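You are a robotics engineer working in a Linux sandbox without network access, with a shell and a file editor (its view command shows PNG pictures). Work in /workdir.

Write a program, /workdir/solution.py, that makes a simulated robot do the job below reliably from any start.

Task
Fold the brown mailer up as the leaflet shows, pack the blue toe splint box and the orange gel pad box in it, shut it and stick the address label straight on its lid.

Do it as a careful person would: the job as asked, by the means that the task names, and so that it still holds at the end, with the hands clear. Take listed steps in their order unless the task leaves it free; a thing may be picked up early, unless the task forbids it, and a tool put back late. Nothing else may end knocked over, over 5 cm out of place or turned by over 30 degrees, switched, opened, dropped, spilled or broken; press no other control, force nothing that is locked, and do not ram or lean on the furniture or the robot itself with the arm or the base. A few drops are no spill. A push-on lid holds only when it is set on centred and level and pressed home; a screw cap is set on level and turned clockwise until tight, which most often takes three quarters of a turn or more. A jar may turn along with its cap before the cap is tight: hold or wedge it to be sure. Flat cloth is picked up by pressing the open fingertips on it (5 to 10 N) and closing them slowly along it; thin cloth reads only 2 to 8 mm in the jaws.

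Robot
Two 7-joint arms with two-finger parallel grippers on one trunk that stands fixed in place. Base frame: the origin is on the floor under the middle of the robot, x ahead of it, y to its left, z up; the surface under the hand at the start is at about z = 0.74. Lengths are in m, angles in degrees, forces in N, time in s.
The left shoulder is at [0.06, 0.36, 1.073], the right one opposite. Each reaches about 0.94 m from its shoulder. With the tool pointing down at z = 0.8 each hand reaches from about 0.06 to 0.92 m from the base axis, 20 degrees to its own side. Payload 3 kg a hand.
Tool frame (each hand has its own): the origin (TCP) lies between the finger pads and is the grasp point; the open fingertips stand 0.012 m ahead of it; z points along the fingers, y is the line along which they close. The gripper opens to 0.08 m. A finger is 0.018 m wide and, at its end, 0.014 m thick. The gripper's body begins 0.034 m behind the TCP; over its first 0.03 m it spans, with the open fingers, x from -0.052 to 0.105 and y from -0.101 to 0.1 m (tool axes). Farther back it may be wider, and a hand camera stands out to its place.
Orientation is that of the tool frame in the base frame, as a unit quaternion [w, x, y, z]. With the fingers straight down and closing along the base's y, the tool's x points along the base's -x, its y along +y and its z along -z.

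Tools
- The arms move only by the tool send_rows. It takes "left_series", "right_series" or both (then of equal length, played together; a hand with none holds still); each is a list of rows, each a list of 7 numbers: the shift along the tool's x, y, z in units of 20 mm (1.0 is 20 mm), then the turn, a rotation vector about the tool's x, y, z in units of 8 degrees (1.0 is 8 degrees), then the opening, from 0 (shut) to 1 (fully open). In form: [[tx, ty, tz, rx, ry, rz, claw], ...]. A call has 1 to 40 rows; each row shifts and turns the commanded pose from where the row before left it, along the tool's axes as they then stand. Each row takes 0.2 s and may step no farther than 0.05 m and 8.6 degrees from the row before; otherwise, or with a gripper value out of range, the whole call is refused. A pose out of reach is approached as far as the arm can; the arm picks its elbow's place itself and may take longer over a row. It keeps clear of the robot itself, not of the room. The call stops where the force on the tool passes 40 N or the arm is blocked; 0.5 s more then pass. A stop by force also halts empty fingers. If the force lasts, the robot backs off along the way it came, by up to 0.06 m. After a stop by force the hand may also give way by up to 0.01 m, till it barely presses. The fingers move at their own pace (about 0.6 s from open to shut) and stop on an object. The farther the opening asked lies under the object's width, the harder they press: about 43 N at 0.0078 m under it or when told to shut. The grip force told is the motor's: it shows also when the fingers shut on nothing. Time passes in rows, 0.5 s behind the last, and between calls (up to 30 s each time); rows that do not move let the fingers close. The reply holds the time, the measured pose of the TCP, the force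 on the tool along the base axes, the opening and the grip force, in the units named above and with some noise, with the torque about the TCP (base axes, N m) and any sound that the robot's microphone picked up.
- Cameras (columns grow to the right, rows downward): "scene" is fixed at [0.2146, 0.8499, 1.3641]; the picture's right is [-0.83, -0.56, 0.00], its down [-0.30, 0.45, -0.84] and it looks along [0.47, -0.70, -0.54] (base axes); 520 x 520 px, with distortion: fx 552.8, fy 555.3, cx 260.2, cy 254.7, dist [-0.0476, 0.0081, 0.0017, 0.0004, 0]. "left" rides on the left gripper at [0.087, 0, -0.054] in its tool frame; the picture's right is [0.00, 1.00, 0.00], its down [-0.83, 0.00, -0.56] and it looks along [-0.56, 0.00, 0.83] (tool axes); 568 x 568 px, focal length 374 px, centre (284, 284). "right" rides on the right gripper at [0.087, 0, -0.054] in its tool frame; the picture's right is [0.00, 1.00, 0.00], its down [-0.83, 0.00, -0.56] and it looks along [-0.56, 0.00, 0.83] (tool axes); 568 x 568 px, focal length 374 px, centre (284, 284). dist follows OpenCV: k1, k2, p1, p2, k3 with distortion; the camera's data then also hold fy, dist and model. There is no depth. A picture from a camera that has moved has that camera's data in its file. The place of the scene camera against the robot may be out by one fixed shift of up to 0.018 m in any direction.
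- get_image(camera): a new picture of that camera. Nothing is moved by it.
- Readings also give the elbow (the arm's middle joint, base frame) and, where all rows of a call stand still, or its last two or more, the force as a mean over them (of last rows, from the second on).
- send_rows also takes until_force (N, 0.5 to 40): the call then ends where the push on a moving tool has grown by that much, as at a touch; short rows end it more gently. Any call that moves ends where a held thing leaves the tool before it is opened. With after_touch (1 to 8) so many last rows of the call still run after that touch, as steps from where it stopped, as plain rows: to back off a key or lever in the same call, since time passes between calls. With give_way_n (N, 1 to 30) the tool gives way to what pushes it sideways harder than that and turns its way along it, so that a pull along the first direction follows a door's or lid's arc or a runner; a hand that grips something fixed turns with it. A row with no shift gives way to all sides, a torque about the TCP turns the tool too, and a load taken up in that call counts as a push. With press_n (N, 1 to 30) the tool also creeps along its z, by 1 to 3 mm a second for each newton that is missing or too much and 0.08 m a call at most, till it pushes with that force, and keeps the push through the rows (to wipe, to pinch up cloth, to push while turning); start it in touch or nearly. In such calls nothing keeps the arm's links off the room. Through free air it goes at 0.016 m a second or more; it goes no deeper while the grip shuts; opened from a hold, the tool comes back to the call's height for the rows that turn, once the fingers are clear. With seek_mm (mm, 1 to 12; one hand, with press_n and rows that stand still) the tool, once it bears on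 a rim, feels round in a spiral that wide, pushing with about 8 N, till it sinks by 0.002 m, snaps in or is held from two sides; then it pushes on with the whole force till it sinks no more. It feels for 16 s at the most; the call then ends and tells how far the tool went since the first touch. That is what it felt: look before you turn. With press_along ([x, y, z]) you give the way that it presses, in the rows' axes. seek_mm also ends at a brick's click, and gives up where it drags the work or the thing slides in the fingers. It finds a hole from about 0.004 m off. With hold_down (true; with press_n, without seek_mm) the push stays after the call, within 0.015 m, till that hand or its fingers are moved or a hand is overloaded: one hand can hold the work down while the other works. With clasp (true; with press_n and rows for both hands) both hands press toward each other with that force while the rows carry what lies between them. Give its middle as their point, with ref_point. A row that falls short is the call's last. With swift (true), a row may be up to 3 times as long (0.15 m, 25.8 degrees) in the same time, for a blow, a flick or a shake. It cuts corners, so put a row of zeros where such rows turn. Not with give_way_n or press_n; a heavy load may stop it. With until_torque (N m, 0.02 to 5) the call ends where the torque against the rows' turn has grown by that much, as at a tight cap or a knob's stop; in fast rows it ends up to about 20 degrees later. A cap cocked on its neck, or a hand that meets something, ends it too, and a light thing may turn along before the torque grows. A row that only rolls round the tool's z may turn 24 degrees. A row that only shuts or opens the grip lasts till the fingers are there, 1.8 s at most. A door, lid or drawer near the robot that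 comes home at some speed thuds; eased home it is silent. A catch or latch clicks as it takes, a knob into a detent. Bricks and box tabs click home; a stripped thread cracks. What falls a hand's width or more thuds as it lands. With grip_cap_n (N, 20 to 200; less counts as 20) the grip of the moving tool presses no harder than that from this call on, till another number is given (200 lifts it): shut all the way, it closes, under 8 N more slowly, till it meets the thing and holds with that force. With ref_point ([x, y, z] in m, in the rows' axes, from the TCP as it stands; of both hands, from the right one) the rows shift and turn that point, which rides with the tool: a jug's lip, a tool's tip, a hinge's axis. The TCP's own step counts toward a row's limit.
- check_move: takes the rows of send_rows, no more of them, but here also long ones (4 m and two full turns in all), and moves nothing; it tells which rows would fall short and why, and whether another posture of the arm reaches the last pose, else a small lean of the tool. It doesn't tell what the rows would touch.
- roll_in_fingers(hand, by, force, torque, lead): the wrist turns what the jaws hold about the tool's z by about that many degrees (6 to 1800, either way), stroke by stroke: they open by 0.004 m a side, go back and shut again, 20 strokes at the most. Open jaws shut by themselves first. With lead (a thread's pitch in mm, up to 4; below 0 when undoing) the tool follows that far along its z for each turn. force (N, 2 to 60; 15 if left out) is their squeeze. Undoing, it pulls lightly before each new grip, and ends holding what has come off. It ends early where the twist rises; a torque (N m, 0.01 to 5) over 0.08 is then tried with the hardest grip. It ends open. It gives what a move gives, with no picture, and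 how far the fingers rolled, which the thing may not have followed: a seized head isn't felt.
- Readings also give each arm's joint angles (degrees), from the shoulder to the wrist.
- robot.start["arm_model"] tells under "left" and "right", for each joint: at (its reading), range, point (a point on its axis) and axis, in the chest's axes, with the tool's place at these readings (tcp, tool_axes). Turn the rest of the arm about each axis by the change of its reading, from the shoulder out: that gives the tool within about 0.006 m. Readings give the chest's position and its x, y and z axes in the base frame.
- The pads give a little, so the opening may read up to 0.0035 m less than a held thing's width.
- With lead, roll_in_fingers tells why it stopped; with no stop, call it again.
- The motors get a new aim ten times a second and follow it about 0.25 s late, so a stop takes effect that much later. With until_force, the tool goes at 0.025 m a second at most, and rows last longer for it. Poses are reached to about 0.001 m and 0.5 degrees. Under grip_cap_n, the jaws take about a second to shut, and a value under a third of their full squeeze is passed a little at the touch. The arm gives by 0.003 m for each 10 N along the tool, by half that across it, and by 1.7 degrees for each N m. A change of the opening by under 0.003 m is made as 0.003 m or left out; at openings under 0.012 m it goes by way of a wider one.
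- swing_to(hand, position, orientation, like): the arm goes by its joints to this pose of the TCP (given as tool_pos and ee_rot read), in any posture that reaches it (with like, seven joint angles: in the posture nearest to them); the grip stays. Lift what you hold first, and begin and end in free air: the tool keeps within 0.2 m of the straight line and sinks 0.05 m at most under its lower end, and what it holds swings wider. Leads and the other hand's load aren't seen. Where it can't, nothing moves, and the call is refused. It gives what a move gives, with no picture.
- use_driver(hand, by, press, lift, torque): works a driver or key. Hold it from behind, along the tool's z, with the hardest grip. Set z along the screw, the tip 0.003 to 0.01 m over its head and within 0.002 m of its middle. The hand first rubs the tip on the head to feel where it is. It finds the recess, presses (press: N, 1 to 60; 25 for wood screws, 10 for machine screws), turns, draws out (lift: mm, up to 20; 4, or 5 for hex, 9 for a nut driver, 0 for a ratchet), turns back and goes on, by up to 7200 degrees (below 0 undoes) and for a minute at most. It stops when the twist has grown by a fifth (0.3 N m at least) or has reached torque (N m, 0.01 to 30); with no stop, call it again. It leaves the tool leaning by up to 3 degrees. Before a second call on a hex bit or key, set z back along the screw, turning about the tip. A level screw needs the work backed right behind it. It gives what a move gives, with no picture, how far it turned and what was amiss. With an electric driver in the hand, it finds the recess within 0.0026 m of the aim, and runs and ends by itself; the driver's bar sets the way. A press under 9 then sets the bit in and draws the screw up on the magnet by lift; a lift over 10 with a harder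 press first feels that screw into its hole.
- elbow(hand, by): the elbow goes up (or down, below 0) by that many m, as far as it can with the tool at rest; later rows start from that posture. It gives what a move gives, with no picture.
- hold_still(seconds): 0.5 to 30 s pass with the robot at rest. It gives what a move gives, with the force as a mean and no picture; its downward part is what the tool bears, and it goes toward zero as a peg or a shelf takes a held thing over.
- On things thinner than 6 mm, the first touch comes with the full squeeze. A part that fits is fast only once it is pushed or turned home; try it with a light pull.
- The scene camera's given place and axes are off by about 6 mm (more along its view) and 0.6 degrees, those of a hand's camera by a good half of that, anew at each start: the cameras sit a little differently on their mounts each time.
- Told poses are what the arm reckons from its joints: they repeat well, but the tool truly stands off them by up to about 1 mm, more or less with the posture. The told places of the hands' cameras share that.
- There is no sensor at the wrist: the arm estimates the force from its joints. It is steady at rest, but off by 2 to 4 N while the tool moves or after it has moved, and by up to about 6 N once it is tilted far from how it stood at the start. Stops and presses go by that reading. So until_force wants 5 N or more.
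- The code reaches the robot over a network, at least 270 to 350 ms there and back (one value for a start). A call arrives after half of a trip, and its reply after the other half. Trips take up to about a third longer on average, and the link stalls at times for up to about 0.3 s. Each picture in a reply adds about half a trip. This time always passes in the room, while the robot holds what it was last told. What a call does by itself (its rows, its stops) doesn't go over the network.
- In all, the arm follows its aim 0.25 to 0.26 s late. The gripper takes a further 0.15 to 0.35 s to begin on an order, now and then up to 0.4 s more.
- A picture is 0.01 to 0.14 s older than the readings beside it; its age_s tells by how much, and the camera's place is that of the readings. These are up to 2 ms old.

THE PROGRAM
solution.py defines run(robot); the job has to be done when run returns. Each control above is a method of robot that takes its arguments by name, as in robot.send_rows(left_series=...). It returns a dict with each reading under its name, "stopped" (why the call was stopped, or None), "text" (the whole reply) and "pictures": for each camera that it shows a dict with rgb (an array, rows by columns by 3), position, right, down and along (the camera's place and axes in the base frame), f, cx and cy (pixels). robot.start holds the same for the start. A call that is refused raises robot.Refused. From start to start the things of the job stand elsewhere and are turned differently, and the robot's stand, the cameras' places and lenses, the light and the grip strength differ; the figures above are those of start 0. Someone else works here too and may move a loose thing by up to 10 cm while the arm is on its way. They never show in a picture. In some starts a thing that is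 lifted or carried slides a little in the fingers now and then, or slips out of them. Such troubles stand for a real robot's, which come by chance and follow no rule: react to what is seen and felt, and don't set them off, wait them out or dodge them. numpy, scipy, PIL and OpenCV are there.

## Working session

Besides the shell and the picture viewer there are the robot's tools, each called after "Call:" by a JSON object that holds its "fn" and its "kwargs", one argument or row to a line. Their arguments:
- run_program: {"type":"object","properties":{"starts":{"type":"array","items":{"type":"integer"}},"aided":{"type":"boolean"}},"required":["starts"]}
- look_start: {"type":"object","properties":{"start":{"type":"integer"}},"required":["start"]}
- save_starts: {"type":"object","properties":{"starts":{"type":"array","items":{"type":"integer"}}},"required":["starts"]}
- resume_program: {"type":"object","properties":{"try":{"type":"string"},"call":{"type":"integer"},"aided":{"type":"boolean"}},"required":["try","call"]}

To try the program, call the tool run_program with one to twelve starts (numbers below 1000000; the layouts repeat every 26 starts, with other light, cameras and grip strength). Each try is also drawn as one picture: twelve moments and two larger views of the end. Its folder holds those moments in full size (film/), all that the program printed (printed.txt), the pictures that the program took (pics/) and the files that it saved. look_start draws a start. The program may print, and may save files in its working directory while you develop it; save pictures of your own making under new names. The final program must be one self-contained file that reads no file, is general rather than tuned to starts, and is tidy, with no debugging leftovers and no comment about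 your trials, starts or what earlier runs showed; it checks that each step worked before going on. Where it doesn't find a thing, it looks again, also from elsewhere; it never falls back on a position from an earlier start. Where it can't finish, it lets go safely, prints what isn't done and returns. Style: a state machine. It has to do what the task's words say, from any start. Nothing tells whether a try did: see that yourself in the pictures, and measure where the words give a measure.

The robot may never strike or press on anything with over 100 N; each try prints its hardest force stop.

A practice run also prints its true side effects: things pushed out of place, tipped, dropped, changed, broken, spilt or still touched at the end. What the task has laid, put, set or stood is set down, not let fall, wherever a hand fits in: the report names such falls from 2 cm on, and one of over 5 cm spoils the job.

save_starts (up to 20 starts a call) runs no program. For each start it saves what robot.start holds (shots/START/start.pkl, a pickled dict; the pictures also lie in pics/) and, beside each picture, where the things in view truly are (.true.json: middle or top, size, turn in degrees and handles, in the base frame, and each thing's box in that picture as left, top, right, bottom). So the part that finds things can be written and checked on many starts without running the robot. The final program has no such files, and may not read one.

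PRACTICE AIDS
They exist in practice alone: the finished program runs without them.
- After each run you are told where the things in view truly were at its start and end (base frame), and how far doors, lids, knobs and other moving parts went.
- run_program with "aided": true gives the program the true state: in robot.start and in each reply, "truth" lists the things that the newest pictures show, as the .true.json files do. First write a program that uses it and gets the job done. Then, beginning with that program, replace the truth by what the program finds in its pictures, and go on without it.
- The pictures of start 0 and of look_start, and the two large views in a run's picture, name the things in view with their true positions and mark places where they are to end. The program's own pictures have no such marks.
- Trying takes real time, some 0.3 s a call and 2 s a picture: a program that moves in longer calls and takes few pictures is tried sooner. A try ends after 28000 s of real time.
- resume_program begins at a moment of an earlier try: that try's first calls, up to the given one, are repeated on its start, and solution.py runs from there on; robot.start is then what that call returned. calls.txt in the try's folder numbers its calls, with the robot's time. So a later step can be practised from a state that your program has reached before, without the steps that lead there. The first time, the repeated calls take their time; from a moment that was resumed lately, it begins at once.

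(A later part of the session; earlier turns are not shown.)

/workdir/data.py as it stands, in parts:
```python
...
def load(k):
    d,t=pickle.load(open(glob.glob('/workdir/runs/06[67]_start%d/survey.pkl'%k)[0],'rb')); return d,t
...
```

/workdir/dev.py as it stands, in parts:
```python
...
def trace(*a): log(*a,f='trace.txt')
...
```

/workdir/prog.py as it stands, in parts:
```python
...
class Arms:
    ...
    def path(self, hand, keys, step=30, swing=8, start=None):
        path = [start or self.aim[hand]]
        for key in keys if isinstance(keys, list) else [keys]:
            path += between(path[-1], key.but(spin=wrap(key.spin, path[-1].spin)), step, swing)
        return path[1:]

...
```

```bash
cd /workdir; for k in 0 1 3 4; do echo "--- $k"; grep -h "^==\|END" runs/077_start$k/log.txt | awk '{printf "%s %s r%s; ",$2,$3,$5}'; echo; done; cat > tr.sh <<'E'
#!/bin/bash
# tr.sh RUNGLOB t0 t1
cd /workdir; R=$(ls -d runs/$1* | tail -1); awk -v a=${2:-0} -v b=${3:-9999} '{t=($1=="##")?$2:$1; if (t+0>0) T=t+0; if (T>=a && T<=b) print}' $R/trace.txt | cut -c1-${W:-190}
E
./tr.sh 076 575 650
```

```text
--- 0
SURVEY t0.0 r0; CLEAR t18.9 r31; WINGS t44.9 r65; TUCK t163.3 r257; BACK_WALL t247.6 r391; FRONT_WALL t325.3 r552; LEFT_EARS t388.6 r670; RIGHT_EARS t468.3 r859; RIGHT_WALL t545.3 r1045; RIGHT_WALL1 t612.7 r1225; RIGHT_WALL2 t637.2 r1258; t664.3 real rfront=80; 
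--- 1
SURVEY t0.0 r0; CLEAR t18.3 r32; WINGS t18.3 r32; TUCK t154.9 r265; BACK_WALL t237.3 r397; FRONT_WALL t314.2 r549; LEFT_EARS t377.2 r655; RIGHT_EARS t454.6 r838; RIGHT_WALL t529.7 r1027; RIGHT_WALL1 t596.1 r1213; RIGHT_WALL2 t621.0 r1246; t667.1 real rfront=79; 
--- 3
SURVEY t0.0 r0; CLEAR t18.2 r30; WINGS t65.2 r91; TUCK t191.0 r309; BACK_WALL t262.1 r422; FRONT_WALL t339.1 r578; LEFT_EARS t401.7 r682; RIGHT_EARS t480.8 r859; RIGHT_WALL t557.5 r1050; RIGHT_WALL1 t622.4 r1213; RIGHT_WALL2 t646.3 r1245; t693.1 real rfront=79; 
--- 4
SURVEY t0.0 r0; CLEAR t18.6 r30; WINGS t69.7 r95; WINGS1 t147.8 r234; TUCK t239.8 r375; BACK_WALL t325.8 r504; FRONT_WALL t404.8 r661; LEFT_EARS t469.0 r767; RIGHT_EARS t551.5 r956; RIGHT_WALL t628.3 r1150; RIGHT_WALL1 t694.9 r1341; RIGHT_WALL2 t718.2 r1370; t744.5 real rfront=79; 
 576.9  L0 (-77 -65 159) F(0 1 3) g80.1 J-42,-13,58,154,54,42,-133
 578.8  L3 (-77 -65 74) F(0 1 2) g34.5 J-40,14,56,155,39,16,-128
##   579 track r41 q1.00 0.1s (484 131 -104.3) e(1.4 -0.2 -0.3)
 581.1  L4 (-59 -59 31) F(1 1 3) g34.5
 583.1  L3 (-60 -59 31) F(1 1 2) g2.9 front=86 M(484 132 -104 t0)
 584.8  L4 (-30 -53 32) F(1 -0 2) g2.9 J-26,26,46,152,33,6,-121 M(483 101 -104 t0)
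 588.4  R0 (258 -45 120) F(-0 -1 -0) g80.1 J41,-4,-2,160,93,16,-35
 590.1  R4 (258 -46 7) F(1 -1 0) g25.1 J44,20,-8,150,124,24,-69 M(483 102 -104 t0)
 592.8  R7 (256 -46 -23) F(1 -1 -0) g19.1
 594.1  R2 (235 -46 -23) F(0 -1 0) g19.1
 598.2  R16 (127 -9 87) F(1 -1 -0) g49.7 J45,17,-1,138,106,19,-43 Rfear=89 Rbear=88 Router=84 Rtop=7 Rinner=6 M(484 102 -104 t0)
 600.2  R6 (100 -8 79) F(2 -1 2) g49.7 Rfear=90 Rbear=91 Router=90 Rtop=20 Rinner=13
 604.1  R15 (85 -7 35) F(-6 -2 11) g34.5 J74,33,-27,126,33,28,36 Rbear=89 Router=89 Rtop=49 Rinner=99 M(482 100 -104 t0)
 605.2  R1 (86 -4 33) F(-5 -5 7) g34.5 Rtop=46 Rinner=104 M(483 99 -104 t0)
 606.6  R1 (88 -3 32) F(0 -4 7) g10.6 Router=90 Rtop=50 Rinner=125 M(483 101 -104 t0)
 615.6 wait L0 (-60 -59 32) F(2 1 4) g2.9 R0 (89 -3 31) F(1 -4 6) g8.8 back=81 Rtop=58 Rinner=122 M(483 102 -104 t0)
 617.4  R1 (88 -4 31) F(-1 -2 1) g33.9 Rtop=49 Rinner=109 M(483 101 -104 t0)
 620.4  R10 (104 -2 21) F(-7 -1 7) g34.3 Rtop=58 Rinner=121 M(481 99 -105 t0)
 621.4  R1 (104 -2 21) F(-4 -2 12) g34.1
 622.5  R1 (103 -2 20) F(-3 -3 16) g34.1 Rtop=62 Rinner=117
 623.6  R1 (103 -2 20) F(-2 -3 18) g33.9 Rtop=65 Rinner=114
 624.7  R1 (103 -2 20) F(-0 -5 24) g33.9 back=82 Rtop=69 Rinner=110
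 625.8  R1 (102 -2 19) F(-2 -6 28) g33.9 Rtop=73 Rinner=106
 626.8  R1 (102 -2 18) F(-1 -6 30) g33.9 Rtop=80 Rinner=99
##   627 TEXT heard: click, click
 629.7 wait L0 (-57 -59 31) F(6 3 4) g2.9 R0 (102 -2 17) F(-2 -5 27) g33.9 back=88 Rtop=89 Rinner=91
 631.3  R4 (102 -3 27) F(-3 -1 -2) g34.1 front=88 M(482 100 -105 t2)
 634.8  R13 (167 -3 121) F(-0 -1 1) g33.9 J80,12,-40,141,15,31,43 Rtop=88 M(482 102 -104 t2)
 636.8  R3 (167 -2 180) F(0 -1 -0) g80.1 J82,2,-44,140,2,38,52 M(482 101 -104 t2)
 640.6  R0 (212 107 270) F(-1 -2 -0) g80.1 J32,-1,-6,128,-0,54,-64 M(482 102 -104 t2)
 642.1  L1 (-60 -59 31) F(1 1 2) g33.9 M(481 102 -105 t0)
 644.4  L7 (-79 -63 143) F(-0 1 1) g33.9 J-25,-5,50,153,7,31,-86
 646.4  L2 (-78 -62 158) F(1 2 2) g80.1 R2 (213 107 270) F(1 -1 0) g80.1
 648.9  L0 (-213 -7 270) F(0 1 2) g80.1 J6,-9,0,137,0,52,-84
##   649 track l42,r43 q1.00 0.4s (483 101 -104.6) e(2.0 -0.5 0.4) Router 90/90? Rtop 102/88 Rinner 84/92?
## == LEFT_WALL t648.9 real 1122 
```

```bash
cd /workdir && for k in 0 1 3 4; do echo "--- $k"; grep -B9 -A1 -m1 "stopped in row 1 " runs/077_start$k/trace.txt | cut -c1-200; done
```

```text
--- 0
 591.2  R1 (88 -3 33) F(-2 -1 3) g34.0 Rtop=45 Rinner=112 M(484 101 -104 t0)
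 594.1  R10 (103 -2 21) F(-8 -5 11) g34.8 Rtop=55 Rinner=122 M(482 98 -105 t0)
 595.2  R1 (103 -2 21) F(-7 -5 16) g34.4 Rtop=57
 596.3  R1 (103 -2 21) F(-5 -6 22) g34.0 back=81 Rtop=59 Rinner=119
 597.3  R1 (102 -2 21) F(-5 -7 24) g34.0 Rtop=64 Rinner=114
 598.4  R1 (102 -1 20) F(-4 -8 29) g34.0 Rtop=67 Rinner=110
 599.5  R1 (102 -2 20) F(-3 -9 32) g33.7 Rtop=70 Rinner=108
 600.5  R1 (102 -2 20) F(-3 -8 36) g33.7
 601.8  R1 (101 -1 20) F(-2 -3 5) g34.0 Rtop=67 M(482 99 -105 t0)
##   602 TEXT stopped in row 1 (right hand): the force on the tool passed its limit at 41 N (the readings are from after the stop); the commanded pose is now the measured one
## 602 PRINT Could not roll the right wall in: a hand was stopped: stopped in row 1 (right hand): the force on the tool passed its limit at 41 N (t.
--- 1
 577.0  R10 (103 -3 21) F(-6 -1 8) g34.9 Rtop=54 Rinner=122 M(479 98 -105 t0)
 578.0  R1 (103 -3 21) F(-4 -2 14) g34.6 back=81 Rtop=56
 579.1  R1 (103 -2 21) F(-3 -3 18) g34.2 Rtop=59 Rinner=118
 580.2  R1 (103 -2 20) F(-2 -4 21) g34.2 Rtop=64 Rinner=113
 581.2  R1 (102 -2 20) F(-3 -7 26) g34.2 Rtop=67 Rinner=110
 582.3  R1 (102 -2 20) F(-3 -5 28) g33.8 Rtop=70 Rinner=108
 583.3  R1 (102 -2 20) F(-1 -7 34) g33.8 back=82
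 584.3  R1 (102 -2 19) F(1 -7 37) g33.8
 585.4  R1 (101 -1 20) F(-0 -1 3) g34.2 Rtop=68 M(480 99 -105 t0)
##   585 TEXT stopped in row 1 (right hand): the force on the tool passed its limit at 43 N (the readings are from after the stop); the commanded pose is now the measured one
## 585 PRINT Could not roll the right wall in: a hand was stopped: stopped in row 1 (right hand): the force on the tool passed its limit at 43 N (t.
--- 3
 603.9  R10 (103 -3 22) F(-5 -1 12) g34.8 Rtop=54 Rinner=122 M(527 97 -105 t0)
 604.9  R1 (103 -3 21) F(-5 -2 16) g34.3 back=81 Rtop=56
 605.9  R1 (103 -2 21) F(-4 -1 20) g34.3 Rtop=60 Rinner=118 M(527 98 -105 t0)
 606.9  R1 (103 -3 21) F(-3 -2 22) g34.1 Rtop=65 Rinner=112
 608.0  R1 (102 -3 20) F(-2 -4 27) g34.1 Rtop=68 Rinner=109
 609.0  R1 (102 -3 20) F(-2 -4 30) g34.1
 610.0  R1 (102 -2 20) F(-0 -6 34) g34.1 back=82 Rtop=70 Rinner=107
 611.1  R1 (102 -2 20) F(1 -7 39) g34.1
 612.3  R1 (101 -2 20) F(-1 1 4) g34.1 Rtop=68
##   612 TEXT stopped in row 1 (right hand): the force on the tool passed its limit at 45 N (the readings are from after the stop); the commanded pose is now the measured one
## 612 PRINT Could not roll the right wall in: a hand was stopped: stopped in row 1 (right hand): the force on the tool passed its limit at 45 N (t.
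--- 4
 673.6  R1 (89 -4 29) F(-0 1 -0) g34.0 Rtop=49 Rinner=110 M(530 101 -104 t0)
 676.5  R10 (104 -3 21) F(-2 -1 11) g34.6 Rtop=58 Rinner=121 M(529 99 -104 t0)
 677.6  R1 (104 -2 20) F(-4 -1 13) g34.0 Rtop=60 Rinner=119
 678.7  R1 (104 -3 20) F(-2 -4 17) g34.0 Rtop=64 Rinner=114
 679.8  R1 (103 -3 20) F(-2 -3 21) g34.0 back=82 Rtop=68 Rinner=111
 680.9  R1 (103 -3 20) F(-0 -4 24) g33.8 Rtop=69 Rinner=110
 682.0  R1 (102 -3 20) F(2 -6 29) g33.8
 683.0  R1 (102 -2 20) F(1 -7 33) g33.8
 684.4  R1 (101 -2 20) F(-1 0 2) g34.0 Rtop=67 M(530 99 -104 t0)
##   684 TEXT stopped in row 1 (right hand): the force on the tool passed its limit at 41 N (the readings are from after the stop); the commanded pose is now the measured one
## 684 PRINT Could not roll the right wall in: a hand was stopped: stopped in row 1 (right hand): the force on the tool passed its limit at 41 N (t.
```

```bash
cd /workdir && ./tr.sh 076 676 712; echo; ./tr.sh 077_start4 125 148; for k in 0 1 3 4; do python3 - <<E
import sys; sys.path.insert(0,'tmp')
from k4 import moves
import glob,pickle
for f in ('RIGHT_WALL',):
    job,t,truth,age=pickle.load(open('runs/077_start$k/snap/%s.pkl'%f,'rb'))
    print($k,{n[13:]:v['now'] for n,v in truth.items() if v.get('now')})
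E
done; python3 - <<'E'
import pickle,sys
sys.path.insert(0,'/workdir')
job,t,truth,age=pickle.load(open('/workdir/runs/076_start9/snap/LEFT_WALL.pkl','rb'))
for n in truth:
    if 'right' in n and 'wall' in n or n in('brown mailer','brown mailer inside'): print(truth[n])
E
```

```text
 676.8  L6 (-101 -9 78) F(-2 -0 6) g49.5 Louter=90 Ltop=22 Linner=13 M(427 -12 -91 t1)
 680.6  L15 (-90 -7 29) F(3 1 4) g34.3 J61,23,-19,143,25,17,20 Ltop=99 Linner=60 M(426 -10 -90 t1)
 681.7  L1 (-89 -3 29) F(4 -1 4) g34.3 M(428 -11 -91 t1)
 683.2  L1 (-90 -3 31) F(0 -0 10) g9.2 Ltop=71 Linner=109 M(428 -11 -91 t0)
 686.1 wait L0 (-90 -3 31) F(4 0 7) g9.2
 687.7  L1 (-90 -3 31) F(3 -1 9) g9.2
 688.8  L1 (-90 -3 31) F(2 -3 14) g9.2
 689.9  L1 (-90 -3 31) F(0 -4 19) g9.2
 690.9  L1 (-89 -2 30) F(0 -4 21) g9.5 Ltop=80 Linner=100
##   691 TEXT heard: click, click
 693.8 wait L0 (-89 -2 30) F(-0 -5 22) g9.5
 695.0  L2 (-89 -3 30) F(2 -0 8) g9.5
 696.9  L1 (-89 -3 30) F(0 1 2) g34.5 M(427 -11 -91 t2)
 699.0  L6 (-96 -1 18) F(-0 -1 15) g34.5 Ltop=88 Linner=93 M(427 -11 -91 t0)
 701.9 wait L0 (-96 -1 18) F(0 -0 15) g34.5
 705.6  L14 (-167 -2 120) F(0 0 1) g34.5 J62,1,-33,153,2,26,28 M(427 -11 -91 t2)
 707.8  L4 (-168 -3 193) F(0 1 1) g79.6 J62,-12,-34,151,-11,40,37 back=89
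 711.4  L0 (-220 53 270) F(-1 1 1) g79.6 J19,-14,0,142,-0,52,-70

 125.4  L3 (125 15 3) F(-1 -8 14) g79.0 M(611 100 90 t0)
 126.7  L2 (123 4 24) F(0 -1 -2) g80.0 M(609 100 91 t0)
##   127 track r19 q1.00 0.1s (609 100 90.5) e(0.0 -0.4 -0.5)
 129.2  L5 (124 7 121) F(2 -1 1) g80.0 J-1,20,15,126,-9,36,-70 R5 (-219 56 270) F(-0 1 -0) g80.0
 131.8  L0 (219 48 270) F(-1 -2 -1) g80.0 J-0,-5,5,132,0,53,-85
 133.6  R0 (-220 52 270) F(1 -0 0) g80.0 J18,4,8,121,-1,55,-64
 135.7  R0 (-44 113 120) F(1 -0 0) g80.0 J25,24,17,124,10,25,-60
 137.7  R6 (-43 114 10) F(2 0 1) g44.3 J26,39,16,121,9,12,-61
 139.0  R3 (-44 114 6) F(1 1 1) g44.3 M(609 99 91 t0)
##   139 TEXT stopped in row 3 (right hand): the force on the tool passed its limit at 40 N (the readings are from after the stop); the commanded pose is now the measured one
## 139 PRINT Could not crease the wings of the lid: a hand was stopped: stopped in row 3 (right hand): the force on the tool passed its limit at 40 N (t.
 140.9  L1 (220 48 270) F(-1 -3 -2) g80.0
 142.2  L2 (220 48 270) F(-1 -3 -2) g80.0
 143.2  R1 (-44 114 6) F(1 1 0) g44.3
 147.8  R18 (-60 114 200) F(1 0 0) g44.3 J31,16,12,117,-4,48,-45
## == WINGS1 t147.8 real 234 
0 {'left outer wall': 0.3, 'left front ear': 87.2, 'left back ear': 80.3, 'right lid wing': 87.5, 'tuck flap': 49.1, 'lid': -59.9, 'left lid wing': 87.4, 'right back ear': 77.5, 'back wall': 73.9, 'right outer wall': 0.1, 'right front ear': 86.8, 'front wall': 79.8}
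1 {'right lid wing': 86.1, 'right front ear': 86.2, 'right back ear': 78.4, 'front wall': 79.4, 'lid': -59.8, 'tuck flap': 50.0, 'right outer wall': 0.1, 'back wall': 74.6, 'left front ear': 88.1, 'left outer wall': 0.2, 'left wall top': 0.1, 'left lid wing': 86.9, 'left back ear': 77.7}
3 {'left outer wall': 0.4, 'left back ear': 75.3, 'right outer wall': 0.1, 'right front ear': 88.1, 'right back ear': 76.0, 'left front ear': 86.3, 'left lid wing': 86.5, 'front wall': 78.8, 'back wall': 76.3, 'lid': -60.2, 'tuck flap': 49.2, 'right lid wing': 86.5}
4 {'right front ear': 86.7, 'right outer wall': 0.1, 'left wall top': 0.2, 'front wall': 78.7, 'left front ear': 86.3, 'right back ear': 79.2, 'left back ear': 76.5, 'back wall': 76.7, 'right lid wing': 91.1, 'lid': -59.9, 'left lid wing': 91.7, 'tuck flap': 48.5}
{'name': 'brown mailer', 'centre': [0.481, 0.102, 0.741], 'size': [0.186, 0.113, 0.003], 'yaw': -105.0, 'tilt': 0, 'foot_top_z': [0.74, 0.743]}
{'name': 'brown mailer inside', 'top': [0.485, 0.101, 0.743], 'size': [0.142, 0.086], 'yaw': -105.0}
{'name': 'brown mailer right inner wall', 'centre': [0.46, 0.018, 0.773], 'handles': [[0.46, 0.019, 0.751]], 'moves': 'turns', 'axis': [-0.97, 0.25, 0.0], 'pivot': [0.459, 0.018, 0.803], 'now': 91.7, 'shut_open': [90.0, 0.0]}
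{'name': 'brown mailer right wall top', 'centre': [0.459, 0.014, 0.803], 'moves': 'turns', 'axis': [-0.97, 0.25, 0.0], 'pivot': [0.458, 0.011, 0.802], 'now': 87.6, 'shut_open': [90.0, 0.0]}
{'name': 'brown mailer right outer wall', 'centre': [0.458, 0.011, 0.772], 'moves': 'turns', 'axis': [-0.97, 0.25, 0.0], 'pivot': [0.458, 0.011, 0.741], 'now': 89.5, 'shut_open': [90.0, 0.0]}
```

```bash
cd /workdir && ./tr.sh 077_start0 262 326 | grep -v "^##" | cut -c1-170; echo;  ./tr.sh 077_start0 326 592 | grep "back=\|==" | cut -c1-170
```

```text
 262.8  L5 (0 226 21) F(-1 -1 -1) g42.2 J6,17,-1,157,1,6,3 R5 (25 -20 7) F(-5 -1 22) g79.9
 264.7  L3 (-1 228 21) F(-2 2 -2) g3.0 R3 (25 -20 7) F(-4 -1 22) g79.9 tuck=91
 273.8  L40 (0 149 167) F(-0 -1 -4) g3.0 J28,-11,-16,158,31,33,-16 R40 (26 -20 7) F(-3 1 21) g79.9 back=58 lid=4 tuck=9
 277.1  L12 (0 229 80) F(0 -0 -2) g3.0 J23,14,-33,148,67,57,-68 R12 (26 -20 7) F(-3 1 22) g79.9 back=23 lid=-1 tuck=24
 278.1  L1 (0 228 79) F(-2 14 4) g3.0 R1 (27 -22 7) F(-2 -2 21) g79.9 tuck=26 M(434 98 -2 t0)
 279.2  L1 (0 227 78) F(-1 19 6) g3.0 R1 (27 -23 7) F(-2 -6 22) g79.9 lid=-3 tuck=28 M(434 96 -2 t0)
 280.3  L1 (1 224 77) F(-2 24 7) g3.0 R1 (28 -25 7) F(-1 -10 22) g79.9 back=25 lid=-6 tuck=30 M(435 94 -2 t0)
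 281.4  L1 (1 215 73) F(1 11 1) g3.0 R1 (28 -25 7) F(-1 -10 22) g79.9 back=48 lid=-41 tuck=41
 283.9  L8 (1 186 107) F(-1 9 1) g3.0 J35,0,-28,156,51,31,-40 R8 (28 -25 7) F(-1 -9 21) g79.9 back=70 lid=-54 tuck=51
 289.2  L22 (0 90 128) F(-3 11 10) g3.0 R22 (28 -24 7) F(-1 -8 21) g79.9 back=146 lid=-103 tuck=24 Rbear=-24 Lbear=-24
 310.0 wait L0 (0 87 126) F(0 6 5) g3.0 R0 (28 -24 7) F(-1 -7 22) g79.9 back=150 lid=-105 tuck=22 Rbear=-39 Lbear=-39 M(435 95 -1 t0)
 314.1  L16 (0 160 131) F(-0 -0 -1) g3.0 J33,-6,-20,159,23,26,-10 R16 (28 -23 7) F(-0 -4 21) g79.9 back=86 lid=-58 tuck=50 Rbear=-20 M(435 96 -2 t0)
 315.6  L1 (-0 160 131) F(0 -0 -2) g35.9 R1 (28 -22 7) F(-0 -4 21) g79.9 back=82
 316.9  L2 (0 171 180) F(-1 0 -2) g35.9 R2 (28 -22 7) F(0 -4 21) g79.9
 318.2  R2 (25 -21 18) F(-1 2 0) g79.9 M(434 96 -2 t0)
 320.1  L5 (0 171 180) F(-1 -1 -2) g79.9 R5 (24 -21 120) F(-1 1 -0) g79.9 J12,24,35,131,24,12,-68 Lbear=-20
 323.2  L0 (39 271 270) F(-0 0 -2) g79.9 J0,-18,-1,146,-0,52,-91
 325.3  R0 (53 -169 270) F(-2 2 1) g79.9 J26,-3,9,130,1,53,-56

## == LEFT_EARS t388.6 real 670 
 399.8  R3 (60 -58 33) F(-1 0 3) g3.0 front=86 back=79 M(437 100 -4 t0)
 403.8  R16 (20 -58 32) F(-1 0 0) g3.0 J14,35,28,134,2,-2,-57 back=77 lid=-60 M(512 99 -91 t0)
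 431.1  L0 (-220 49 270) F(0 -1 -3) g79.5 J9,-4,-5,131,-0,53,-85 back=76
 443.3  L19 (-77 34 22) F(-2 -1 -0) g0.0 J-2,32,13,128,74,38,32 back=80 Lbear=141 M(512 98 -91 t0)
 449.2 wait back=76 Lbear=138
## == RIGHT_EARS t468.3 real 859 
 526.9 wait back=74
## == RIGHT_WALL t545.3 real 1045 
 589.3 wait R0 (88 -2 33) F(-0 -4 10) g8.9 back=80 Router=90 Rtop=56 Rinner=123 M(485 101 -104 t0)
```

```bash
cd /workdir && ls && wc -l src/*.py && cat src/1_motion.py
```

```text
__pycache__
core.py
d1.py
d2.py
d3.py
d4.py
d5.py
d6.py
d7.py
d8.py
data.py
dev.py
geom.py
last.sh
lib.py
mk.sh
mock.py
mont.py
ops.py
pics
prog.py
rect.py
rs.py
runs
shots
solution.py
src
start0
tmp
tr.sh
v1.py
v2.py
v3.py
v4.py
v5.py
v6.py
v7.py
v8.py
vis.py
  397 src/1_motion.py
  396 src/2_vision.py
  236 src/3_plan.py
  626 src/4_job.py
 1655 total
"""Folds a roll-end mailer, packs two small boxes in it, shuts it and labels its lid.

Places in the base frame are in m. Places in the frame of a thing (u, v, w) are in mm;
the mailer's u runs along its front wall, its v toward the lid and its w up from the table.
A flat flap can only be lifted where it overhangs the table, so the mailer is turned from
step to step to bring the next flap over the front edge.
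"""
import itertools
from enum import Enum
from functools import partial

import cv2
import numpy as np
from scipy.ndimage import map_coordinates
from scipy.optimize import least_squares
from scipy.spatial.distance import cdist
from scipy.spatial.transform import Rotation

TABLE = 0.74
HANDS = ('left', 'right')
OUTWARD = {'left': 1, 'right': -1}
SHOULDER = {'left': np.array([0.06, 0.36]), 'right': np.array([0.06, -0.36])}
SPIN_MID = {'left': -60, 'right': 60}       # middle of the range in which each wrist turns
UP = np.array([0, 0, 1.0])


class Setback(Exception):
    """A step did not work out and is to be tried again."""


class OutOfReach(Setback):
    """The arm could not take a pose."""


# ---------------------------------------------------------------- geometry

def other(hand):
    return HANDS[hand == 'left']


def turn(degrees):
    return Rotation.from_rotvec(np.radians(degrees)).as_matrix()


def wrap(angle, middle=0, period=360):
    return (angle - middle + period / 2) % period - period / 2 + middle


def ray(angle):
    return np.array([np.cos(np.radians(angle)), np.sin(np.radians(angle))])


def oblong(u0, u1, v0, v1):
    return [(u0, v0), (u1, v0), (u1, v1), (u0, v1)]


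class Pose:
    """A hand: the point between its fingertips, its spin about the vertical (0 with the camera
    toward the robot), its lean (degrees toward x and y) and the gap of its fingers (mm)."""

    def __init__(self, tip, spin, lean=(0, 0), gap=0):
        self.tip, self.spin, self.lean, self.gap = np.array(tip, float), spin, np.array(lean, float), gap
        self.axes = turn([-lean[1], lean[0], 0]) @ turn([0, 0, spin]) @ np.diag([-1.0, 1, -1])
        self.tcp = self.tip - 0.012 * self.axes[:, 2]

    def but(self, **changes):
        return Pose(**{'tip': self.tip, 'spin': self.spin, 'lean': self.lean, 'gap': self.gap, **changes})

    def raised(self, mm):
        return self.but(tip=self.tip + UP * mm / 1000)

    def above(self, height):
        return self.raised(max(0, height - self.height))

    def backed(self, mm):
        return self.but(tip=self.tip - self.axes[:, 2] * mm / 1000)

    def matches(self, pose):
        return np.linalg.norm(self.tip - pose.tip) < 0.003 and abs(self.axes - pose.axes).max() < 0.02

    def points(self, mm):
        return self.tcp + np.asarray(mm) @ self.axes.T / 1000

    @property
    def height(self):
        return (self.tip[2] - TABLE) * 1000


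def between(a, b, step=30, swing=8):
    """Poses from a (left out) to b, at most step mm and swing degrees apart."""
    angle = np.hypot(b.spin - a.spin, np.linalg.norm(b.lean - a.lean))
    count = max(1, int(np.ceil(max(np.linalg.norm(b.tip - a.tip) * 1000 / step, angle / swing))))
    return [Pose(a.tip + (b.tip - a.tip) * k, a.spin + (b.spin - a.spin) * k,
                 a.lean + (b.lean - a.lean) * k, a.gap + (b.gap - a.gap) * k)
            for k in np.arange(1, count + 1) / count]


def arc(pose_at, start, end, step=8):
    return [pose_at(a) for a in np.linspace(start, end, max(1, int(np.ceil(abs(end - start) / step))) + 1)[1:]]


class Frame:
    """The frame of a thing on the table; with side -1 its u is mirrored."""

    def __init__(self, centre, yaw, side=1):
        self.centre, self.yaw, self.side = np.array([centre[0], centre[1], TABLE]), yaw, side
        self.axes = turn([0, 0, yaw]) @ np.diag([side, 1.0, 1])

    def at(self, u, v, w=0):
        return self.centre + self.axes @ np.array([u, v, w]) / 1000

    def of(self, point):
        return (point - self.centre) @ self.axes * 1000

    def sided(self, side):
        return Frame(self.centre, self.yaw, side)

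    def pose(self, tip, camera, lean=(0, 0), gap=0, contact=(0, 0, 0)):
        """camera: the direction in which the hand's camera stands out;
        contact: the point of the fingers (tool axes, from their tips) that is put at tip."""
        x = self.axes[:2, :2] @ ray(camera)
        pose = Pose(self.at(*tip), np.degrees(np.arctan2(-x[1], -x[0])), self.axes[:2, :2] @ np.array(lean, float), gap)
        return pose.but(tip=pose.tip - pose.axes @ (np.array(contact) * [1, self.side, 1]) / 1000)

    def shifted(self, pose, u=0, v=0, w=0):
        return pose.but(tip=pose.tip + self.at(u, v, w) - self.centre)


# The hand as balls (x, y, z, radius in tool axes): body, camera, cable block, wrist and fingers.
HAND_BALLS = np.array([(0, y, z, 30) for y in range(-81, 82, 27) for z in (-56, -82)]
                      + [(95, 0, -66, 26), (55, 0, -83, 16), (-41, 0, -63, 26), (0, 58, -132, 38)]
                      + [(0, 0, z, 50) for z in range(-260, -129, 43)] + [(0, 0, -12, 26)], float)


def hand_balls(tcp, axes):
    return np.c_[tcp * 1000 + HAND_BALLS[:, :3] @ axes.T, HAND_BALLS[:, 3]]


def gap_between(a, b):
    """The gap (mm) between two sets of balls."""
    return (cdist(a[:, :3], b[:, :3]) - a[:, 3, None] - b[:, 3]).min()


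def hand_gap(a, b):
    return gap_between(hand_balls(a.tcp, a.axes), hand_balls(b.tcp, b.axes))


class Joints:
    """The joints of an arm (degrees). The robot follows rows with as little motion of them as it can."""

    def __init__(self, start, hand):
        model, chest = start['arm_model'][hand], np.array(start['chest axes'])
        self.hand, self.zero, self.range = hand, np.array(model['at']), np.array(model['range'])
        self.points = np.array([*model['point'], model['tcp']]) @ chest + start['chest position']
        self.axes, self.tool = np.array(model['axis']) @ chest, (np.array(model['tool_axes']) @ chest).T

    def links(self, angles):
        """The points of the joints and the TCP, the joints' axes and the tool's axes."""
        rotation, points, axes = np.eye(3), [self.points[0]], []
        for i, bend in enumerate(turn(self.axes * (angles - self.zero)[:, None])):
            axes.append(rotation @ self.axes[i])
            rotation = rotation @ bend
            points.append(points[-1] + rotation @ (self.points[i + 1] - self.points[i]))
        return np.array(points), np.array(axes), rotation @ self.tool

    def solve(self, angles, pose):
        """The posture for pose that the arm comes to from angles; None if there is none."""
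        for _ in range(25):
            points, axes, tool = self.links(angles)
            error = np.r_[pose.tcp - points[7], 0.3 * Rotation.from_matrix(pose.axes @ tool.T).as_rotvec()]
            if np.linalg.norm(error) < 5e-4:
                return angles
            rates = np.c_[np.cross(axes, points[7] - points[:7]), 0.3 * axes]
            step = np.degrees(rates @ np.linalg.solve(rates.T @ rates + 1e-4 * np.eye(6), error))
            angles = np.clip(angles + step * min(1, 12 / abs(step).max()), *self.range.T)
        return None

    def rough(self, pose, twist=0, roll=0, bend=50):
        """A first guess of the posture for pose, by the twist of the upper arm and the roll and bend of the wrist."""
        ahead, aside = pose.tcp[:2] - SHOULDER[self.hand]
        bearing = np.degrees(np.arctan2(-OUTWARD[self.hand] * aside, ahead))
        spin = OUTWARD[self.hand] * wrap(pose.spin, SPIN_MID[self.hand])
        return np.array([bearing - 0.8 * twist, 35 - pose.height / 7, twist, 130, roll, bend, bearing + spin - roll])

    def plain(self, pose):
        angles = self.solve(self.rough(pose), pose)
        return self.rough(pose) if angles is None else angles

    def courses(self, path):
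        """The postures along a path from each way of taking its first pose, with a merit: a course
        is the better the farther it keeps from the joints' ends and the less it twists and whips."""
        courses = []
        for twist, wrist in itertools.product(range(-60, 73, 12), ((0, 30), (90, 25), (-90, 25), (0, -15))):
            way = [self.solve(self.rough(path[0], twist, *wrist), path[0])]
            if way[0] is None or abs(way[0][2]) > 70 or any(abs(way[0] - known[0]).max() < 7 for _, known in courses):
                continue
            while len(way) <= len(path) and way[-1] is not None:
                way.append(self.solve(way[-1], path[len(way) - 1]))
            way = np.array([angles for angles in way if angles is not None])
            slack = min((way - self.range[:, 0]).min(), (self.range[:, 1] - way).min(), 15)
            whip = max(abs(np.diff(way, axis=0)).max(), 12) - 12
            courses.append((slack - whip - abs(way[0, 2]) / 6 - 50 * (len(path) + 1 - len(way)), way))
        return courses

    def balls(self, way):
        """The room that the forearm with the wrist takes in these postures, and that of the hand."""
        arm, hand = [], []
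        for points, axes, tool in map(self.links, way):
            elbow, wrist, flange = points[3], points[4], points[7] - 0.207 * tool[:, 2]
            centres = [*np.linspace(elbow, wrist, 7)[:6], wrist + 0.03 * axes[5], wrist - 0.03 * axes[5], flange]
            arm.append(np.c_[np.array(centres) * 1000, [75] * 5 + [60] * 3 + [52]])
            hand.append(hand_balls(points[7], tool))
        return np.vstack(arm), np.vstack(hand)


# ---------------------------------------------------------------- motion

class Arms:
    """Moves the hands along lists of poses and keeps track of where they were sent."""

    def __init__(self, robot):
        self.robot, self.reply = robot, robot.start
        self.bearing = set()        # hands that press on the work and must keep their aim
        self.heard = ''
        self.joints = {hand: Joints(robot.start, hand) for hand in HANDS}
        self.aim = {}
        for hand in HANDS:
            self.aim[hand] = self.measured(hand)

    def measured(self, hand):
        w, x, y, z = self.reply[hand + '_ee_rot']
        axes = Rotation.from_quat([x, y, z, w]).as_matrix()
        back = -axes[:, 2]
        tilt = max(np.hypot(back[0], back[1]), 1e-9)
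        lean = back[:2] / tilt * np.degrees(np.arctan2(tilt, back[2]))
        camera = turn([lean[1], -lean[0], 0]) @ axes[:, 0]
        aim = self.aim.get(hand)
        spin = wrap(np.degrees(np.arctan2(-camera[1], -camera[0])), aim.spin if aim else SPIN_MID[hand])
        return Pose(self.reply[hand + '_tool_pos'] - 0.012 * back, spin, lean, aim.gap if aim else self.opening(hand))

    def force(self, hand):
        return np.array(self.reply[hand + '_force'])

    def opening(self, hand):
        return self.reply[hand + '_opening'] * 1000

    def rows(self, hand, path):
        rows = []
        for a, b in zip([self.aim[hand]] + path, path):
            shift = a.axes.T @ (b.tcp - a.tcp) / 0.02
            swing = np.degrees(Rotation.from_matrix(a.axes.T @ b.axes).as_rotvec()) / 8
            rows.append([float(x) for x in (*shift, *swing, np.clip(b.gap / 80, 0, 1))])
        return rows

    def note(self, reply):
        self.reply = reply
        self.heard += str(reply.get('heard', ''))

    def send(self, paths, **options):
        """Plays the paths together. Returns False if until_force ended them early."""
        paths = {**{hand: [self.aim[hand]] for hand in self.bearing}, **paths}
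        count = max(map(len, paths.values()))
        paths = {hand: path + path[-1:] * (count - len(path)) for hand, path in paths.items()}
        while count:
            part = {hand: path[:40] for hand, path in paths.items()}
            self.note(self.robot.send_rows(**{h + '_series': self.rows(h, p) for h, p in part.items()}, **options))
            short, stopped = any('reach' in key for key in self.reply), self.reply['stopped']
            for hand in part:
                self.aim[hand] = part[hand][-1]
                if short or stopped:
                    self.aim[hand] = self.measured(hand)
            if short:
                raise OutOfReach('a pose was out of reach')
            if stopped and 'left the tool' in stopped:
                return self.send({h: self.rejoin(h, p) for h, p in paths.items()}, **options)
            if stopped and ('limit' in stopped or 'until_force' not in options):
                raise Setback('a hand was stopped: ' + stopped[:80])
            if stopped:
                return False
            paths = {hand: path[40:] for hand, path in paths.items()}
            count = max(0, count - 40)
        return True

    def rejoin(self, hand, path):
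        """What is left of an interrupted path."""
        aim = self.aim[hand]
        nearest = int(np.argmin([np.linalg.norm(p.tip - aim.tip) + 1e-3 * abs(p.spin - aim.spin) for p in path]))
        return between(aim, path[nearest], 10) + path[nearest + 1:]

    def path(self, hand, keys, step=30, swing=8, start=None):
        path = [start or self.aim[hand]]
        for key in keys if isinstance(keys, list) else [keys]:
            path += between(path[-1], key.but(spin=wrap(key.spin, path[-1].spin)), step, swing)
        return path[1:]

    def move(self, hand, keys, step=30, swing=8, **options):
        return self.send({hand: self.path(hand, keys, step, swing)}, **options)

    def routes(self, hand, goal, height):
        """Ways up to height, across and down: turning on the way, at its end, or at its start."""
        start, goal = self.aim[hand], goal.but(spin=wrap(goal.spin, SPIN_MID[hand]))
        a, b = start.above(height), goal.above(height)
        rise = between(start, a, 35) if a.height > start.height + 0.1 else []
        sink = between(b, goal, 25) if b.height > goal.height + 0.1 else []
        turning = [a.but(tip=b.tip), b.but(tip=a.tip)]
        return [rise + across + sink for across in
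                [between(a, b, 40)] + [between(a, via, 40) + between(via, b, 40) for via in turning]]

    def travel(self, height, **goals):
        """Takes one hand or both to their goals by the quickest ways that keep them apart."""
        self.bearing -= set(goals)
        ways = [self.routes(h, goals[h], height) if h in goals else [[self.aim[h]]] for h in HANDS]
        plans = []
        for left, right in itertools.product(*ways):
            plans += [(left, right), ([self.aim['left']] * len(right) + left, right),
                      (left, [self.aim['right']] * len(left) + right)][:3 if len(goals) == 2 else 1]
        enough = min(25, hand_gap(*self.aim.values()) - 2, hand_gap(ways[0][0][-1], ways[1][0][-1]) - 2)

        def merit(plan):
            count = max(map(len, plan))
            gap = min(hand_gap(*(path[min(i, len(path) - 1)] for path in plan)) for i in range(count))
            return min(gap, enough), -count
        self.send({hand: path for hand, path in zip(HANDS, max(plans, key=merit)) if hand in goals})

    def angles(self, hand):
        return np.array(self.reply[hand + '_joint angles'])

    def swing(self, hand, pose, angles=None):
        """Goes through free air by the joints, to pose in the posture nearest to angles, or in the plain one."""
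        if angles is None:
            angles = self.joints[hand].plain(pose)
        if self.aim[hand].matches(pose) and abs(self.angles(hand) - angles).max() < 15:
            return
        try:
            self.note(self.robot.swing_to(hand=hand, position=pose.tcp.tolist(), like=angles.tolist(),
                                          orientation=np.roll(Rotation.from_matrix(pose.axes).as_quat(), 1).tolist()))
        except self.robot.Refused:
            return self.travel(0, **{hand: pose})
        self.aim[hand] = pose.but(spin=wrap(pose.spin, SPIN_MID[hand]), gap=self.aim[hand].gap)
        self.aim[hand] = self.measured(hand)
        if self.reply['stopped']:
            raise Setback('the %s arm was stopped' % hand)

    def courses(self, hand, keys):
        return self.joints[hand].courses(keys[:1] + self.path(hand, keys[1:], 25, 8, keys[0]))

    def enter(self, hand, keys, work=None, after=()):
        """Swings the hand to the first of the keys, in a posture from which it can follow them and those after.
        The posture leaves the arms most room along the keys or, if the other hand has work ahead, during that."""
        def merit(pair):
            (own, _, (arm, fist)), (theirs, (other_arm, other_fist)) = pair
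            room = min(gap_between(arm, np.vstack([other_arm, other_fist])), gap_between(fist, other_arm))
            return own + theirs + min(room, 70)
        partner, last = other(hand), len(self.path(hand, keys[1:], 25, 8, keys[0]))
        ours = [(own, way[0], self.joints[hand].balls(way[last::-2][:1 if work else None]))
                for own, way in self.courses(hand, [*keys, *after])]
        others = [(own, self.joints[partner].balls(way[::-2]))
                  for own, way in (self.courses(partner, work) if work else [(0, [self.angles(partner)])])]
        if not (ours and others):
            raise OutOfReach('the work is out of reach')
        self.swing(hand, keys[0], max(itertools.product(ours, others), key=merit)[0][1])

    def release(self, tops):
        """Raises the hands to these poses and opens them."""
        self.bearing -= set(tops)
        if any(self.aim[hand].gap < 80 or not self.aim[hand].matches(top) for hand, top in tops.items()):
            self.send({hand: self.path(hand, [top, top.but(gap=80)]) for hand, top in tops.items()})

    def feel(self, hand, goal):
        """Goes slowly to a goal that should be free."""
        if not self.move(hand, goal, 5, until_force=12):
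            raise Setback('the %s hand met something' % hand)

    def press(self, hand, force, clearance):
        """Bears down on the surface that lies clearance mm under the fingertips; the arm gives 1 mm for 3 N."""
        idle = self.force(hand)[2]
        self.bearing.add(hand)
        self.move(hand, self.aim[hand].raised(-clearance - force / 3), 6)
        for _ in range(2):
            missing = force - (self.force(hand)[2] - idle)
            if abs(missing) < 3:
                break
            self.move(hand, self.aim[hand].raised(-missing / 3), 6)

    def lift(self, hand, mm):
        self.bearing.discard(hand)
        self.move(hand, [self.aim[hand].raised(12), self.aim[hand].raised(mm)], 20)
        actual = self.measured(hand)
        if np.linalg.norm(actual.tip - self.aim[hand].tip) > 0.0012:
            self.aim[hand] = actual

    def grip(self, hand, gap, **options):
        self.send({hand: [self.aim[hand].but(gap=gap)]}, **options)

    def wait(self, seconds):
        self.note(self.robot.hold_still(seconds=seconds))
```

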